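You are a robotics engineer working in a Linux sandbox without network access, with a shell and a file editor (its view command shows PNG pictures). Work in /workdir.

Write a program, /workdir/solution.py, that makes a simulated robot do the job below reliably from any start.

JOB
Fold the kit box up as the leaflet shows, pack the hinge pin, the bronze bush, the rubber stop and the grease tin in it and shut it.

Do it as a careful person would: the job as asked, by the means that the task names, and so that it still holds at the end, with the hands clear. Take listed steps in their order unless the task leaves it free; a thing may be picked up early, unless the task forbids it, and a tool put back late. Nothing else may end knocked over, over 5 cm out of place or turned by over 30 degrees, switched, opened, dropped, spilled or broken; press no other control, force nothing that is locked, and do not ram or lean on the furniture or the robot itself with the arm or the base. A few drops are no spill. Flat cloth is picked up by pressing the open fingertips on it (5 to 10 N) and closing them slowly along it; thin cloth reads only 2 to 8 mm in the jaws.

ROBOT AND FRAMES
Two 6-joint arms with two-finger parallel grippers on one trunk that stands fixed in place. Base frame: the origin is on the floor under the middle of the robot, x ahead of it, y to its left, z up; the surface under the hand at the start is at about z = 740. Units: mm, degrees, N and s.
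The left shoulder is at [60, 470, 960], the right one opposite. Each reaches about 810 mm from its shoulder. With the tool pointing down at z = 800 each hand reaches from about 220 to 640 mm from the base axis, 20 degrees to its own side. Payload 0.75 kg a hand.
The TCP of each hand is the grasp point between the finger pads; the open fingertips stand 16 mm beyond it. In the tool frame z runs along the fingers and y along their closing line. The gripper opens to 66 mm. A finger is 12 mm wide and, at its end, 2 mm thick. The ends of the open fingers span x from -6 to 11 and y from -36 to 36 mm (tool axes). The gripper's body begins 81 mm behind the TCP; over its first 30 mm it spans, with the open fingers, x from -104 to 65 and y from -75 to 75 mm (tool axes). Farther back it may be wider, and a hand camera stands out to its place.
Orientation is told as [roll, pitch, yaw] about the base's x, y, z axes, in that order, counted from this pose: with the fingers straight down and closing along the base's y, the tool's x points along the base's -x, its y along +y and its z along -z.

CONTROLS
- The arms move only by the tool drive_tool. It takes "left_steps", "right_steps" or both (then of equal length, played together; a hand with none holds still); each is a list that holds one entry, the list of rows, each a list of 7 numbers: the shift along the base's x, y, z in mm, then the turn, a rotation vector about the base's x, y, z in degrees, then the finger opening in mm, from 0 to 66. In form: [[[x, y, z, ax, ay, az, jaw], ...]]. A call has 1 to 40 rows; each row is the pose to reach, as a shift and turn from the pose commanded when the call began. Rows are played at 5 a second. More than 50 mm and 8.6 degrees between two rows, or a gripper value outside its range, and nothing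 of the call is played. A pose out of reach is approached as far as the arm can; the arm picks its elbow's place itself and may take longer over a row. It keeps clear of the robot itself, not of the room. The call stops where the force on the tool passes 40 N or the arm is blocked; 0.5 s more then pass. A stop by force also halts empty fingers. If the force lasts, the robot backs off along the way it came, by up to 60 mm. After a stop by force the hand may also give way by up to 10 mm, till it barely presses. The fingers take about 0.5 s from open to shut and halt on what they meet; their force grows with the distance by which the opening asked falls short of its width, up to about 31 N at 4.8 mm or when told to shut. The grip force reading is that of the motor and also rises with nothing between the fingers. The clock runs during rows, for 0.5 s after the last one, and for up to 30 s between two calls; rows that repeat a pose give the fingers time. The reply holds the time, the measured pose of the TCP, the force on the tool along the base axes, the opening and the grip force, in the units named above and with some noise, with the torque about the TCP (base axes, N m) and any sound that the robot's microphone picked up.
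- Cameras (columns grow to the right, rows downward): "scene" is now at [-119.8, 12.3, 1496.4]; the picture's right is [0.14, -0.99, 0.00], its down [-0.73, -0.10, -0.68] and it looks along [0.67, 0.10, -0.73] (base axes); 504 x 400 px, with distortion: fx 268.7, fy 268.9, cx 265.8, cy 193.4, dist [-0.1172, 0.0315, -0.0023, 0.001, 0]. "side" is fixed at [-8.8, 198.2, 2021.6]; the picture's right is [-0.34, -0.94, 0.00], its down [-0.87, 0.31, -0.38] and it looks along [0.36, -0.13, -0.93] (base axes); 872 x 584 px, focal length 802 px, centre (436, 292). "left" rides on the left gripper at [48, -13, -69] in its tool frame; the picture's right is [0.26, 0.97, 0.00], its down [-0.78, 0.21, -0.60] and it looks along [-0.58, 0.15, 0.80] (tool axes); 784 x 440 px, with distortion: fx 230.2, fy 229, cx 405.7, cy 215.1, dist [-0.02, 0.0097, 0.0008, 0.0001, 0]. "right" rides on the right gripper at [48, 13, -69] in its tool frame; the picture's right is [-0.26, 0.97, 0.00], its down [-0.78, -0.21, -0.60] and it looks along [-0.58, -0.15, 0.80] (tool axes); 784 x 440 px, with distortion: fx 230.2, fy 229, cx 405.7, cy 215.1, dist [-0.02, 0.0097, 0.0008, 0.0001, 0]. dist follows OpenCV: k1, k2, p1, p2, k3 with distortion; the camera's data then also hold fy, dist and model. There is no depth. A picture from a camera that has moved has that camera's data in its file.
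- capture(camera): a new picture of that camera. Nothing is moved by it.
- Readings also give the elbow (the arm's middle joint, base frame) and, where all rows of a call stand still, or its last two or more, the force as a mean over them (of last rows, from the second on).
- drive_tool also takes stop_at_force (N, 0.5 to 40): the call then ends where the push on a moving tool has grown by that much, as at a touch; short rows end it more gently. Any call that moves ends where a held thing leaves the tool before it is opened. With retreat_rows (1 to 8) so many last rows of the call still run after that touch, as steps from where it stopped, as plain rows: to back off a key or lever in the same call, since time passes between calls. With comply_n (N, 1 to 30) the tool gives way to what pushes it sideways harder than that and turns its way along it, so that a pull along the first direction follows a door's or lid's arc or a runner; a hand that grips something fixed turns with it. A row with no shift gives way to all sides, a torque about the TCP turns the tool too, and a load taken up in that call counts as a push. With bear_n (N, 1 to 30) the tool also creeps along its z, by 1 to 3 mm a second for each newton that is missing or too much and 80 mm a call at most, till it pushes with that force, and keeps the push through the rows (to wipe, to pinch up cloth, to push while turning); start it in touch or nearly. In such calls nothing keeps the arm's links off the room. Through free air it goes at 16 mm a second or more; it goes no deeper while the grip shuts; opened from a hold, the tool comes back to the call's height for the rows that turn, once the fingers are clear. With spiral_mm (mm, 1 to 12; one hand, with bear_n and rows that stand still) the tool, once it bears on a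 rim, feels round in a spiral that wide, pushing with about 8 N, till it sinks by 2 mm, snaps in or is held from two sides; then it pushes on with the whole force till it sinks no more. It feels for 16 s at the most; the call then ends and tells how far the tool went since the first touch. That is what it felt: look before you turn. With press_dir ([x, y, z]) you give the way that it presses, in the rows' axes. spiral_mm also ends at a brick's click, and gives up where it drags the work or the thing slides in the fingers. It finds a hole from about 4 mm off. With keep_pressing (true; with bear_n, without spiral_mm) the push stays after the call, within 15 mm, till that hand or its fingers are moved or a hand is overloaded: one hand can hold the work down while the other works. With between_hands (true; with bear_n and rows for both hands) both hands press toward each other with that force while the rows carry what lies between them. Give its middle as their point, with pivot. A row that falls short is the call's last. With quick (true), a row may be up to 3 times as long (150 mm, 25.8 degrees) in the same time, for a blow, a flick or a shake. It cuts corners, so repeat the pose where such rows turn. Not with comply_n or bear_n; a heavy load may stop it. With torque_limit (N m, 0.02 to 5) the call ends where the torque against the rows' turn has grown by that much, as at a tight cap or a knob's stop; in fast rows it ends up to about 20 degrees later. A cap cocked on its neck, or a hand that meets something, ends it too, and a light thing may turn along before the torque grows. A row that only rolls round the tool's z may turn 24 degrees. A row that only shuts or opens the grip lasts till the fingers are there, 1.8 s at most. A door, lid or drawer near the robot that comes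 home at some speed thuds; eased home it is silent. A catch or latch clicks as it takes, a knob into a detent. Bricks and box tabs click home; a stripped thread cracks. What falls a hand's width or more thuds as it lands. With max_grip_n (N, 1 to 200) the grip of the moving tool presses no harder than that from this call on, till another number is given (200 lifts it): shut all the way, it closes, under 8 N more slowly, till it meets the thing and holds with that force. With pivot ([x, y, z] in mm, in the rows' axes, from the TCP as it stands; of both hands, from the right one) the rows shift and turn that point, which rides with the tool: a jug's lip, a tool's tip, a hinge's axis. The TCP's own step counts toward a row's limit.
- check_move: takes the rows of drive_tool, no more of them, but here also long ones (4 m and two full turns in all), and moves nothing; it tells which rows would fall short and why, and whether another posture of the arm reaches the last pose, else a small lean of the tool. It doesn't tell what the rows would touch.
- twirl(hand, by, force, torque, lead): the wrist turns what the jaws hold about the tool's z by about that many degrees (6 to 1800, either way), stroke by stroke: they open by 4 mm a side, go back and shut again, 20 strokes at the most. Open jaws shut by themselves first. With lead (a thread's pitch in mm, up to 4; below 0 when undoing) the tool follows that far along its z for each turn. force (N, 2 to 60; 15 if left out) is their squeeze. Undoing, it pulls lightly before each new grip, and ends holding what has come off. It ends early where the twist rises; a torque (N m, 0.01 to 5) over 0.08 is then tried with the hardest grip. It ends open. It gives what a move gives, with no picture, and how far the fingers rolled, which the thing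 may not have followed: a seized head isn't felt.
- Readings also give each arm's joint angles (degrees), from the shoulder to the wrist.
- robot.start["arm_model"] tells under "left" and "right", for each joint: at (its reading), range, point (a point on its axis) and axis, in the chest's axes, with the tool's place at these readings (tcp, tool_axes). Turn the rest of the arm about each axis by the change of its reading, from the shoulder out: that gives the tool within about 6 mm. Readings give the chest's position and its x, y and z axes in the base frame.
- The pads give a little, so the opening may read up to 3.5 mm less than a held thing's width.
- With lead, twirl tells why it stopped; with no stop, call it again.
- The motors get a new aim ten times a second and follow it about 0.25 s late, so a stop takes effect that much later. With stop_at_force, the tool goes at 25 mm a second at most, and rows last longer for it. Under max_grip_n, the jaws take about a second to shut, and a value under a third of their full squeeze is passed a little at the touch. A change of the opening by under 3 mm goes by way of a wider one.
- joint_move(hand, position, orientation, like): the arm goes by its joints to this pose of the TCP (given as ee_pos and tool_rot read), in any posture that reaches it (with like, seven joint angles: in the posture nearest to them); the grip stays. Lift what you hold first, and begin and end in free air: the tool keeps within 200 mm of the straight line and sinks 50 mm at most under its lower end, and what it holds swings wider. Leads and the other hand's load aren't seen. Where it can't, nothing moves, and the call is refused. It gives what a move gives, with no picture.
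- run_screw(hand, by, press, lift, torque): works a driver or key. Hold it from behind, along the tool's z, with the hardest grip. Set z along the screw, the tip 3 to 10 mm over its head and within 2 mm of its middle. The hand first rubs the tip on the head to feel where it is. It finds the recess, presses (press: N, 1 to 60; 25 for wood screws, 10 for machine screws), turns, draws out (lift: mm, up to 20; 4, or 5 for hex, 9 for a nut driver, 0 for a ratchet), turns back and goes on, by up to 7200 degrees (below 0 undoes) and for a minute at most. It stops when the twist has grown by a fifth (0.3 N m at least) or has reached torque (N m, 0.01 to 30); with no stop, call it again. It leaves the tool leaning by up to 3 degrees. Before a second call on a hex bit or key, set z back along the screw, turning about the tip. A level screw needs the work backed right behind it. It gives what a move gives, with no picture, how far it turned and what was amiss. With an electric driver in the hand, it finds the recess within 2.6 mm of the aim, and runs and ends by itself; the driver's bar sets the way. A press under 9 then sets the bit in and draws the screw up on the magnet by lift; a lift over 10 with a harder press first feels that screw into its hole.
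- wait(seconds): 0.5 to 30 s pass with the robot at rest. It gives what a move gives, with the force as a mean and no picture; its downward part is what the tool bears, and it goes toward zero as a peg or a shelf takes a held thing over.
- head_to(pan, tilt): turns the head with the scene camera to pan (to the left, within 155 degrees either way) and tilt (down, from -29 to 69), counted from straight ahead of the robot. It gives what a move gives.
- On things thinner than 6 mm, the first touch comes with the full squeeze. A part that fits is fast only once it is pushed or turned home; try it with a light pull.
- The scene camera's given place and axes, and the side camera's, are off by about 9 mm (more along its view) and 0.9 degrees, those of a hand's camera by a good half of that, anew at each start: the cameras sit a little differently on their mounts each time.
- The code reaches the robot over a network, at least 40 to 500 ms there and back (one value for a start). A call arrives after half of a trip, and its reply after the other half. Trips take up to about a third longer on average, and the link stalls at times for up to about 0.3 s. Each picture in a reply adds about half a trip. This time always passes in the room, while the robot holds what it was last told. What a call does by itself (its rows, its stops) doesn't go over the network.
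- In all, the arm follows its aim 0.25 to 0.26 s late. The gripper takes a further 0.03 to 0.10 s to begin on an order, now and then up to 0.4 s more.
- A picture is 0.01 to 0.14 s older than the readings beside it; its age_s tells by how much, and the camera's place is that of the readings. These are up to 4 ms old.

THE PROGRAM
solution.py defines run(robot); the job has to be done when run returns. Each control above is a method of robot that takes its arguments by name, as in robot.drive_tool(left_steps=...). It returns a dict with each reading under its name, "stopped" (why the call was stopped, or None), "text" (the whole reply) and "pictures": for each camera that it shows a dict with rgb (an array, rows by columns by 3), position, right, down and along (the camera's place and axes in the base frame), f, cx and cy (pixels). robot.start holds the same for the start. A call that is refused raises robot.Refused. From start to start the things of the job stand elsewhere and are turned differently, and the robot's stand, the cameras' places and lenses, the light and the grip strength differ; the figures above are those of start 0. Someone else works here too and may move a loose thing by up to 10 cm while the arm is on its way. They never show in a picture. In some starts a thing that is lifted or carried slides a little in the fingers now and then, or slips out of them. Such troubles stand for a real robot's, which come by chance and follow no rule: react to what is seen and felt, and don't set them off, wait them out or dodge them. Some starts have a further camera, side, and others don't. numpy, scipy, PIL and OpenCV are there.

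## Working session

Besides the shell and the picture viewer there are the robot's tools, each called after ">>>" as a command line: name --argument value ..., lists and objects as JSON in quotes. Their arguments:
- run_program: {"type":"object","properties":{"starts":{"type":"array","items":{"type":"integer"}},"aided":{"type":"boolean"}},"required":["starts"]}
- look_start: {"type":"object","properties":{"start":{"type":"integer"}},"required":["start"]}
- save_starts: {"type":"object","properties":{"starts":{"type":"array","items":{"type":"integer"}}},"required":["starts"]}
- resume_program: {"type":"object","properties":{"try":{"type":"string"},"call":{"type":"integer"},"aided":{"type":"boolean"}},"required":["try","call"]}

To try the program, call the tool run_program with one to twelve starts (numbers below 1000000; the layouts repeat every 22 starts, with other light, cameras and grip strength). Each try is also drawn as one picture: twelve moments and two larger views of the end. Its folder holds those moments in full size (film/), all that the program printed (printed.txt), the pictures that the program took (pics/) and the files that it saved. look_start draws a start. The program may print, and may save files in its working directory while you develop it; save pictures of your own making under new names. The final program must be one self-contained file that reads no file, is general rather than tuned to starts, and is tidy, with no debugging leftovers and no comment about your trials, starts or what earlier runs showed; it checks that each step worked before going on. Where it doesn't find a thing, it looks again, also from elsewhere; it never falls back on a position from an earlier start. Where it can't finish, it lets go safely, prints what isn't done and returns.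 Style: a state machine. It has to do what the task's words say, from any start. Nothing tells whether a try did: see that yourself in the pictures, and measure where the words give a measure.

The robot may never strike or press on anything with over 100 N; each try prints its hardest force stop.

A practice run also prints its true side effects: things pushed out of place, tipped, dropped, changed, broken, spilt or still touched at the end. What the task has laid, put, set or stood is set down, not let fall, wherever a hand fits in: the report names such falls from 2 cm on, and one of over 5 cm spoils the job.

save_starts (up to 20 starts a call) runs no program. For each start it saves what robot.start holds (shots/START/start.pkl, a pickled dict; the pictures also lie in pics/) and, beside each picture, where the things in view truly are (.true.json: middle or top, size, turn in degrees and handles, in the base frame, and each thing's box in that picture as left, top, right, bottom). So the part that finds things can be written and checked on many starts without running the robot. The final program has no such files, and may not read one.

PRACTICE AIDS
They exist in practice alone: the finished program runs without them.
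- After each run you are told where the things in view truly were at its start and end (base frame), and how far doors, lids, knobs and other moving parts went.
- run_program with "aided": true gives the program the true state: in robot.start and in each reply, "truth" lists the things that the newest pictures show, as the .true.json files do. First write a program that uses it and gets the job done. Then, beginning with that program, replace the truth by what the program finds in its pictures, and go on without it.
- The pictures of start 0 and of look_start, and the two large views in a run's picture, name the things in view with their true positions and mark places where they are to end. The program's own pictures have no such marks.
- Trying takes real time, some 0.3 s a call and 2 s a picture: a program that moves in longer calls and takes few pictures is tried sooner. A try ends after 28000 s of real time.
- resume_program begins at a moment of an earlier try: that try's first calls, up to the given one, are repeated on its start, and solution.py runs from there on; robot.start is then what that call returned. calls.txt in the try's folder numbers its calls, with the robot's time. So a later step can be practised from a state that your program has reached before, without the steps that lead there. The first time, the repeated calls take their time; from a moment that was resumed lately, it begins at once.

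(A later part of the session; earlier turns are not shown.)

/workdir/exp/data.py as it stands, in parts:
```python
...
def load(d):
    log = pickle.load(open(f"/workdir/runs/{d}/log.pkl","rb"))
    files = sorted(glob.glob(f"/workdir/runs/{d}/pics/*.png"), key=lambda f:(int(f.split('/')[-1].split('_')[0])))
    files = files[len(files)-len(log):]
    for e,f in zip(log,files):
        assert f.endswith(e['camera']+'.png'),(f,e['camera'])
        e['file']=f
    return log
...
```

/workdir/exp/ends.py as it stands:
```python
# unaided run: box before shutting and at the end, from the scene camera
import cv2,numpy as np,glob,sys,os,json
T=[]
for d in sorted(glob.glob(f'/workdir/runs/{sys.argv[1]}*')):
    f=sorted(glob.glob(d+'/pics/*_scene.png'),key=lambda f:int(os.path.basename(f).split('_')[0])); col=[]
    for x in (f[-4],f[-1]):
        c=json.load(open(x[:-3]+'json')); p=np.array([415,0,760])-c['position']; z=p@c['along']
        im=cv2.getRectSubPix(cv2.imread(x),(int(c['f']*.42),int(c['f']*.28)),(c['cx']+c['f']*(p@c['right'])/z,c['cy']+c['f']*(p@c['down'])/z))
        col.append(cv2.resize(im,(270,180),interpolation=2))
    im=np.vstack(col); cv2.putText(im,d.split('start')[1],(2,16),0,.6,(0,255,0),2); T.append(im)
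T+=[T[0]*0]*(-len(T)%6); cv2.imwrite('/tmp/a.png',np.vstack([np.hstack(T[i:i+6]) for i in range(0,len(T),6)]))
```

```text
truly, at the start (base frame, mm): kit box middle [411.0, -54.0, 741.0], turned -15.0 degrees; hinge pin middle [522.0, -364.0, 750.0], turned -26.0 degrees; kit box inside top [412.0, -52.0, 743.0], turned -15.0 degrees; bronze bush middle [330.0, -391.0, 750.0], turned 96.0 degrees; rubber stop middle [494.0, 474.0, 750.0], turned -114.0 degrees; grease tin middle [346.0, 312.0, 750.0], turned -41.0 degrees; kit box left lid wing middle [362.0, 167.0, 741.0], turned to 0.0 degrees (shut 90.0, open 0.0); kit box left back ear middle [326.0, 74.0, 741.0], turned to 0.0 degrees (shut 90.0, open 0.0); kit box lid middle [463.0, 136.0, 741.0], turned to 0.0 degrees (shut 90.0, open 0.0); kit box back wall middle [438.0, 44.0, 741.0], turned to -0.0 degrees (shut 90.0, open 0.0); kit box left side middle [299.0, -23.0, 741.0], turned to 0.0 degrees (shut 90.0, open 0.0); kit box front wall middle [385.0, -152.0, 741.0], turned to -0.0 degrees (shut 90.0, open 0.0); kit box left front ear middle [272.0, -122.0, 741.0], turned to -0.0 degrees (shut 90.0, open 0.0); kit box wall top middle [377.0, -179.0, 741.0], turned to -0.0 degrees (shut 90.0, open 0.0); kit box lid flap middle [488.0, 224.0, 741.0], turned to 0.0 degrees (shut 90.0, open 0.0); kit box inner wall middle [370.0, -205.0, 741.0], turned to 0.0 degrees (shut 90.0, open 0.0)
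truly, at the end (base frame, mm): kit box middle [414.0, -51.0, 741.0], turned -1.0 degrees; hinge pin middle [389.0, -77.0, 753.0], turned 1.0 degrees; kit box inside top [414.0, -50.0, 743.0], turned -1.0 degrees; bronze bush middle [462.0, -82.0, 753.0], turned -145.0 degrees; rubber stop middle [384.0, -28.0, 753.0], turned 79.0 degrees; grease tin middle [454.0, -27.0, 753.0], turned 158.0 degrees; kit box wall top middle [413.0, -125.0, 791.0], turned to 81.1 degrees (shut 90.0, open 0.0); kit box front wall middle [413.0, -128.0, 766.0], turned to 89.5 degrees (shut 90.0, open 0.0); kit box inner wall middle [413.0, -121.0, 767.0], turned to 98.0 degrees (shut 90.0, open 0.0); kit box left front ear middle [352.0, -124.0, 765.0], turned to 89.6 degrees (shut 90.0, open 0.0); kit box lid flap middle [414.0, -117.0, 768.0], turned to 86.2 degrees (shut 90.0, open 0.0); kit box right front ear middle [476.0, -125.0, 766.0], turned to 89.6 degrees (shut 90.0, open 0.0); kit box lid middle [414.0, -44.0, 789.0], turned to 93.5 degrees (shut 90.0, open 0.0); kit box left lid wing middle [329.0, -46.0, 770.0], turned to 96.1 degrees (shut 90.0, open 0.0); kit box left side middle [323.0, -51.0, 766.0], turned to 91.4 degrees (shut 90.0, open 0.0); kit box right lid wing middle [499.0, -48.0, 770.0], turned to 95.7 degrees (shut 90.0, open 0.0)
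truly, parts that move: kit box left lid wing turns from 90 (shut) to 0 (open) degrees: 0 at the start, 0 to 172 on the way, 96.1 at the end; kit box left back ear turns from 90 (shut) to 0 (open) degrees: 0 at the start, -73.5 to 164 on the way, 91.6 at the end; kit box lid turns from 90 (shut) to 0 (open) degrees: 0 at the start, -1.9 to 93.5 on the way, 93.5 at the end; kit box back wall turns from 90 (shut) to 0 (open) degrees: -0 at the start, -0.9 to 90.8 on the way, 87.6 at the end; kit box left side turns from 90 (shut) to 0 (open) degrees: 0 at the start, 0 to 159.3 on the way, 91.4 at the end; kit box front wall turns from 90 (shut) to 0 (open) degrees: -0 at the start, -0.2 to 90.5 on the way, 89.5 at the end; kit box left front ear turns from 90 (shut) to 0 (open) degrees: -0 at the start, -73.5 to 154.4 on the way, 89.6 at the end; kit box wall top turns from 90 (shut) to 0 (open) degrees: -0 at the start, -0 to 102 on the way, 81.1 at the end

start 101: the program ran to its end; ended at 1482 s after 762 calls; force stops 0; side effects: none; picture: runs/066_start101/film.png
truly, at the start (base frame, mm): kit box middle [455.0, -110.0, 741.0], turned 5.0 degrees; hinge pin middle [421.0, -362.0, 750.0], turned 17.0 degrees; kit box inside top [455.0, -108.0, 743.0], turned 5.0 degrees; bronze bush middle [277.0, -309.0, 750.0], turned -140.0 degrees; rubber stop middle [362.0, 298.0, 750.0], turned -116.0 degrees; grease tin middle [318.0, 422.0, 750.0], turned -96.0 degrees; kit box left front ear middle [349.0, -223.0, 741.0], turned to -0.0 degrees (shut 90.0, open 0.0); kit box left side middle [339.0, -121.0, 741.0], turned to 0.0 degrees (shut 90.0, open 0.0); kit box front wall middle [465.0, -210.0, 741.0], turned to -0.0 degrees (shut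 90.0, open 0.0); kit box wall top middle [467.0, -238.0, 741.0], turned to -0.0 degrees (shut 90.0, open 0.0); kit box inner wall middle [470.0, -265.0, 741.0], turned to 0.0 degrees (shut 90.0, open 0.0); kit box left lid wing middle [331.0, 80.0, 741.0], turned to 0.0 degrees (shut 90.0, open 0.0); kit box left back ear middle [330.0, -20.0, 741.0], turned to 0.0 degrees (shut 90.0, open 0.0); kit box lid flap middle [427.0, 178.0, 741.0], turned to 0.0 degrees (shut 90.0, open 0.0); kit box lid middle [436.0, 87.0, 741.0], turned to 0.0 degrees (shut 90.0, open 0.0); kit box back wall middle [445.0, -9.0, 741.0], turned to -0.0 degrees (shut 90.0, open 0.0)
truly, at the end (base frame, mm): kit box middle [407.0, -51.0, 741.0], turned -2.0 degrees; hinge pin middle [381.0, -74.0, 753.0], turned -2.0 degrees; kit box inside top [407.0, -49.0, 743.0], turned -2.0 degrees; bronze bush middle [458.0, -82.0, 753.0], turned -45.0 degrees; rubber stop middle [378.0, -26.0, 753.0], turned -99.0 degrees; grease tin middle [449.0, -29.0, 753.0], turned -56.0 degrees; kit box wall top middle [405.0, -125.0, 791.0], turned to 79.5 degrees (shut 90.0, open 0.0); kit box front wall middle [404.0, -128.0, 766.0], turned to 89.5 degrees (shut 90.0, open 0.0); kit box inner wall middle [405.0, -121.0, 768.0], turned to 99.5 degrees (shut 90.0, open 0.0); kit box lid flap middle [405.0, -116.0, 766.0], turned to 85.8 degrees (shut 90.0, open 0.0); kit box left front ear middle [343.0, -122.0, 765.0], turned to 89.6 degrees (shut 90.0, open 0.0); kit box right front ear middle [467.0, -127.0, 766.0], turned to 89.6 degrees (shut 90.0, open 0.0); kit box lid middle [408.0, -44.0, 788.0], turned to 94.0 degrees (shut 90.0, open 0.0); kit box left lid wing middle [323.0, -43.0, 770.0],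 turned to 96.7 degrees (shut 90.0, open 0.0); kit box left side middle [317.0, -48.0, 766.0], turned to 91.4 degrees (shut 90.0, open 0.0); kit box right lid wing middle [493.0, -50.0, 770.0], turned to 95.3 degrees (shut 90.0, open 0.0)
truly, parts that move: kit box left front ear turns from 90 (shut) to 0 (open) degrees: -0 at the start, -74.5 to 155.9 on the way, 89.6 at the end; kit box left side turns from 90 (shut) to 0 (open) degrees: 0 at the start, 0 to 159.6 on the way, 91.4 at the end; kit box front wall turns from 90 (shut) to 0 (open) degrees: -0 at the start, -0.3 to 90.5 on the way, 89.5 at the end; kit box wall top turns from 90 (shut) to 0 (open) degrees: -0 at the start, -0 to 97.4 on the way, 79.5 at the end; kit box inner wall turns from 90 (shut) to 0 (open) degrees: 0 at the start, 0 to 109.1 on the way, 99.5 at the end; kit box left lid wing turns from 90 (shut) to 0 (open) degrees: 0 at the start, 0 to 172 on the way, 96.7 at the end; kit box left back ear turns from 90 (shut) to 0 (open) degrees: 0 at the start, -74.4 to 164 on the way, 90.4 at the end; kit box lid flap turns from 90 (shut) to 0 (open) degrees: 0 at the start, -13.5 to 106.3 on the way, 85.8 at the end

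start 102: the program ran to its end; ended at 1511 s after 696 calls; force stops 0; side effects: none; picture: runs/066_start102/film.png
truly, at the start (base frame, mm): kit box middle [472.0, -21.0, 741.0], turned 18.0 degrees; hinge pin middle [554.0, -426.0, 750.0], turned 171.0 degrees; kit box inside top [472.0, -20.0, 743.0], turned 18.0 degrees; bronze bush middle [596.0, -300.0, 750.0], turned -120.0 degrees; rubber stop middle [516.0, 381.0, 750.0], turned 170.0 degrees; grease tin middle [666.0, 254.0, 750.0], turned 144.0 degrees; kit box left front ear middle [394.0, -155.0, 741.0], turned to -0.0 degrees (shut 90.0, open 0.0); kit box left side middle [362.0, -58.0, 741.0], turned to 0.0 degrees (shut 90.0, open 0.0); kit box left lid wing middle [309.0, 136.0, 741.0], turned to 0.0 degrees (shut 90.0, open 0.0); kit box left back ear middle [331.0, 38.0, 741.0], turned to 0.0 degrees (shut 90.0, open 0.0); kit box front wall middle [504.0, -117.0, 741.0], turned to -0.0 degrees (shut 90.0, open 0.0); kit box lid middle [411.0, 166.0, 741.0], turned to 0.0 degrees (shut 90.0, open 0.0); kit box wall top middle [513.0, -144.0, 741.0], turned to -0.0 degrees (shut 90.0, open 0.0); kit box lid flap middle [382.0, 253.0, 741.0], turned to 0.0 degrees (shut 90.0, open 0.0); kit box inner wall middle [522.0, -170.0, 741.0], turned to -0.0 degrees (shut 90.0, open 0.0); kit box back wall middle [441.0, 75.0, 741.0], turned to -0.0 degrees (shut 90.0, open 0.0)
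truly, at the end (base frame, mm): kit box middle [408.0, -64.0, 741.0], turned -1.0 degrees; hinge pin middle [383.0, -88.0, 753.0], turned -2.0 degrees; kit box inside top [408.0, -62.0, 743.0], turned -1.0 degrees; rubber stop middle [378.0, -40.0, 753.0], turned 79.0 degrees; grease tin middle [449.0, -38.0, 753.0], turned 85.0 degrees; kit box wall top middle [408.0, -137.0, 791.0], turned to 80.3 degrees (shut 90.0, open 0.0); kit box front wall middle [408.0, -141.0, 766.0], turned to 89.5 degrees (shut 90.0, open 0.0); kit box inner wall middle [408.0, -134.0, 768.0], turned to 98.7 degrees (shut 90.0, open 0.0); kit box left front ear middle [346.0, -137.0, 765.0], turned to 89.6 degrees (shut 90.0, open 0.0); kit box lid flap middle [408.0, -129.0, 768.0], turned to 86.2 degrees (shut 90.0, open 0.0); kit box right front ear middle [470.0, -138.0, 766.0], turned to 89.6 degrees (shut 90.0, open 0.0); kit box lid middle [408.0, -57.0, 789.0], turned to 93.5 degrees (shut 90.0, open 0.0); kit box left lid wing middle [323.0, -59.0, 770.0], turned to 94.8 degrees (shut 90.0, open 0.0); kit box left side middle [318.0, -63.0, 766.0], turned to 91.4 degrees (shut 90.0, open 0.0); kit box right lid wing middle [494.0, -61.0, 770.0], turned to 95.0 degrees (shut 90.0, open 0.0); kit box right side middle [500.0, -65.0, 766.0], turned to 89.5 degrees (shut 90.0, open 0.0)
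truly, parts that move: kit box left front ear turns from 90 (shut) to 0 (open) degrees: -0 at the start, -73.3 to 155.1 on the way, 89.6 at the end; kit box left side turns from 90 (shut) to 0 (open) degrees: 0 at the start, 0 to 159.2 on the way, 91.4 at the end; kit box left lid wing turns from 90 (shut) to 0 (open) degrees: 0 at the start, -0.1 to 172 on the way, 94.8 at the end; kit box left back ear turns from 90 (shut) to 0 (open) degrees: 0 at the start, -73.3 to 164.4 on the way, 90.5 at the end; kit box front wall turns from 90 (shut) to 0 (open) degrees: -0 at the start, -0.2 to 90.5 on the way, 89.5 at the end; kit box lid turns from 90 (shut) to 0 (open) degrees: 0 at the start, -2.4 to 93.5 on the way, 93.5 at the end; kit box wall top turns from 90 (shut) to 0 (open) degrees: -0 at the start, -0 to 97.1 on the way, 80.3 at the end; kit box lid flap turns from 90 (shut) to 0 (open) degrees: 0 at the start, -13.3 to 105.8 on the way, 86.2 at the end
```

```bash
cd /workdir && python3 exp/ends.py 066 && python3 - <<'P'
import cv2,numpy as np,glob,os,json
d='runs/066_start96'
f=sorted(glob.glob(d+'/pics/*_scene.png'),key=lambda f:int(os.path.basename(f).split('_')[0]))[-15:-3]
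T=[]
for x in f:
    c=json.load(open(x[:-3]+'json')); p=np.array([430,-160,775])-c['position']; z=p@c['along']; k=600/z
    im=cv2.getRectSubPix(cv2.imread(x),(int(c['f']*k),int(c['f']*k*.6)),(c['cx']+c['f']*(p@c['right'])/z,c['cy']+c['f']*(p@c['down'])/z))
    im=cv2.resize(im,(400,240),interpolation=2); im=(255*(im/255)**.7).astype('uint8'); cv2.putText(im,os.path.basename(x),(2,16),0,.5,(0,255,0),1); T.append(im)
cv2.imwrite('/tmp/b.png',np.vstack([np.hstack(T[i:i+4]) for i in range(0,len(T),4)]))
P
```

```text
(no output)
```

View /tmp/a.png

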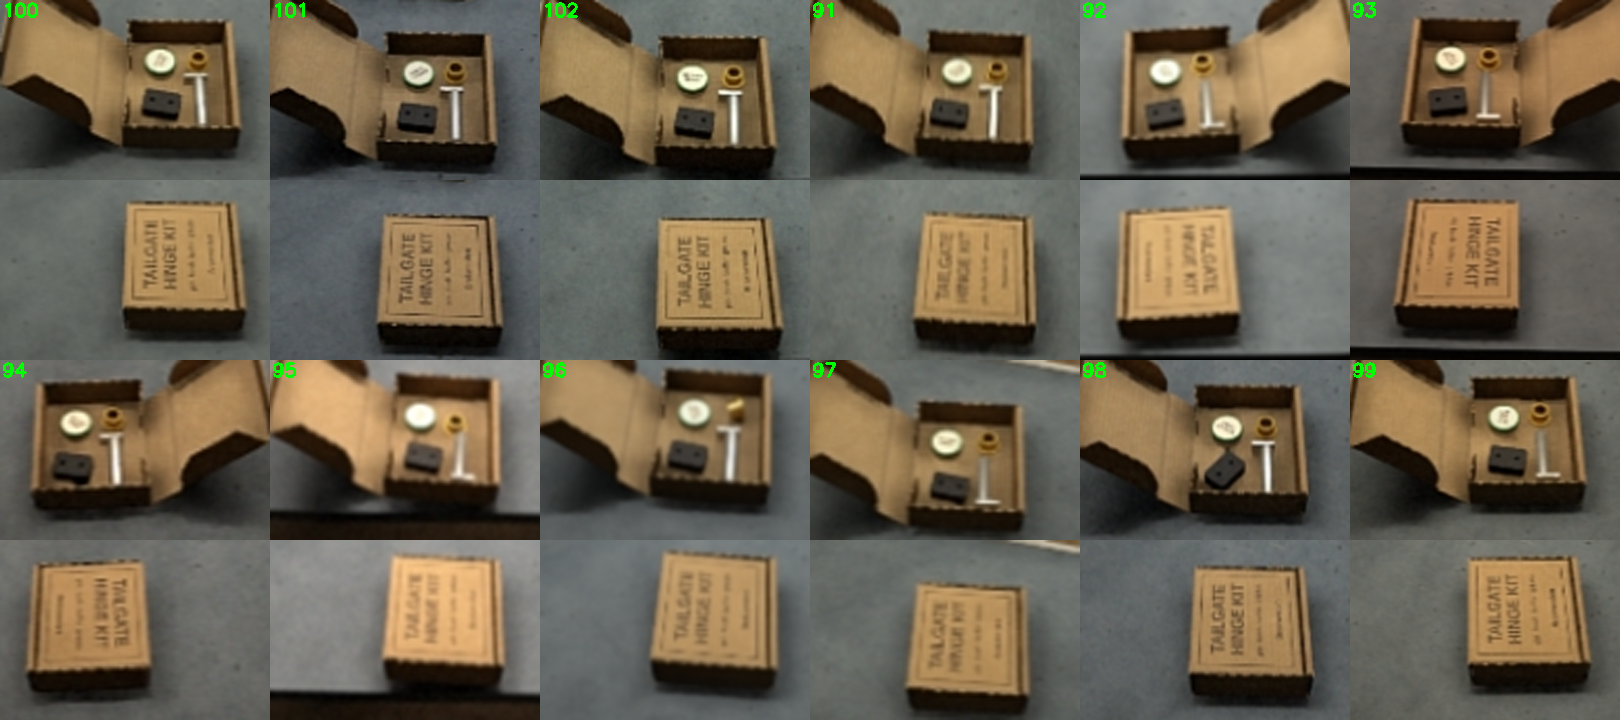

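View /tmp/b.png

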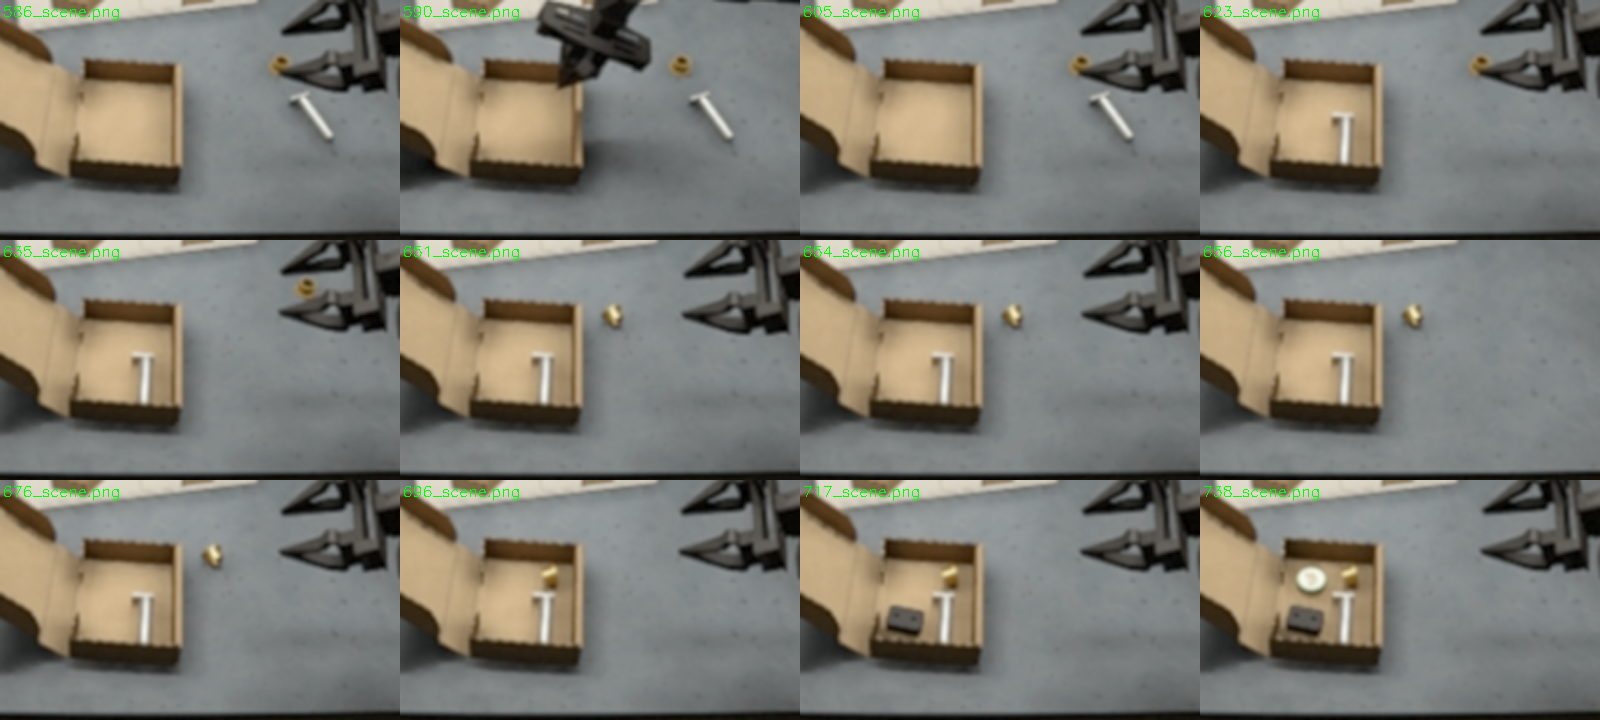

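```bash
cd /workdir && cmp solution.py runs/066_start91/solution.py && cmp solution.py runs/065_start79/solution.py && echo "same file as in both unaided runs"; grep -cE "DEV|SPY|truth|pickle|open\(" solution.py; grep -H "" runs/06[56]_*/printed.txt | cut -c6-140
```

```text
same file as in both unaided runs
0
065_start79/printed.txt:bronze bush packed: the fingers missed the bronze bush
065_start80/printed.txt:rubber stop packed: the fingers missed the rubber stop
065_start81/printed.txt:bronze bush packed: the fingers missed the bronze bush
065_start83/printed.txt:bronze bush packed: the bronze bush is not where it was
065_start84/printed.txt:near side loosened: stopped in row 2 (right hand): the force on the tool passed its limit at 40 N (the readings
065_start86/printed.txt:bronze bush packed: the bronze bush is not where it was
065_start87/printed.txt:room made for folding: the fingers missed the rubber stop
065_start88/printed.txt:room made for folding: the fingers missed the rubber stop
065_start88/printed.txt:room made for folding: stopped in row 2 (right hand): the held thing left the tool; the commanded pose is now t
066_start95/printed.txt:bronze bush packed: the bronze bush is not where it was
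066_start96/printed.txt:bronze bush packed: the bronze bush is not where it was
066_start96/printed.txt:bronze bush packed: stopped in row 34 (right hand): the held thing left the tool; the commanded pose is now the
066_start99/printed.txt:near side loosened: stopped in row 2 (right hand): the force on the tool passed its limit at 40 N (the readings
```

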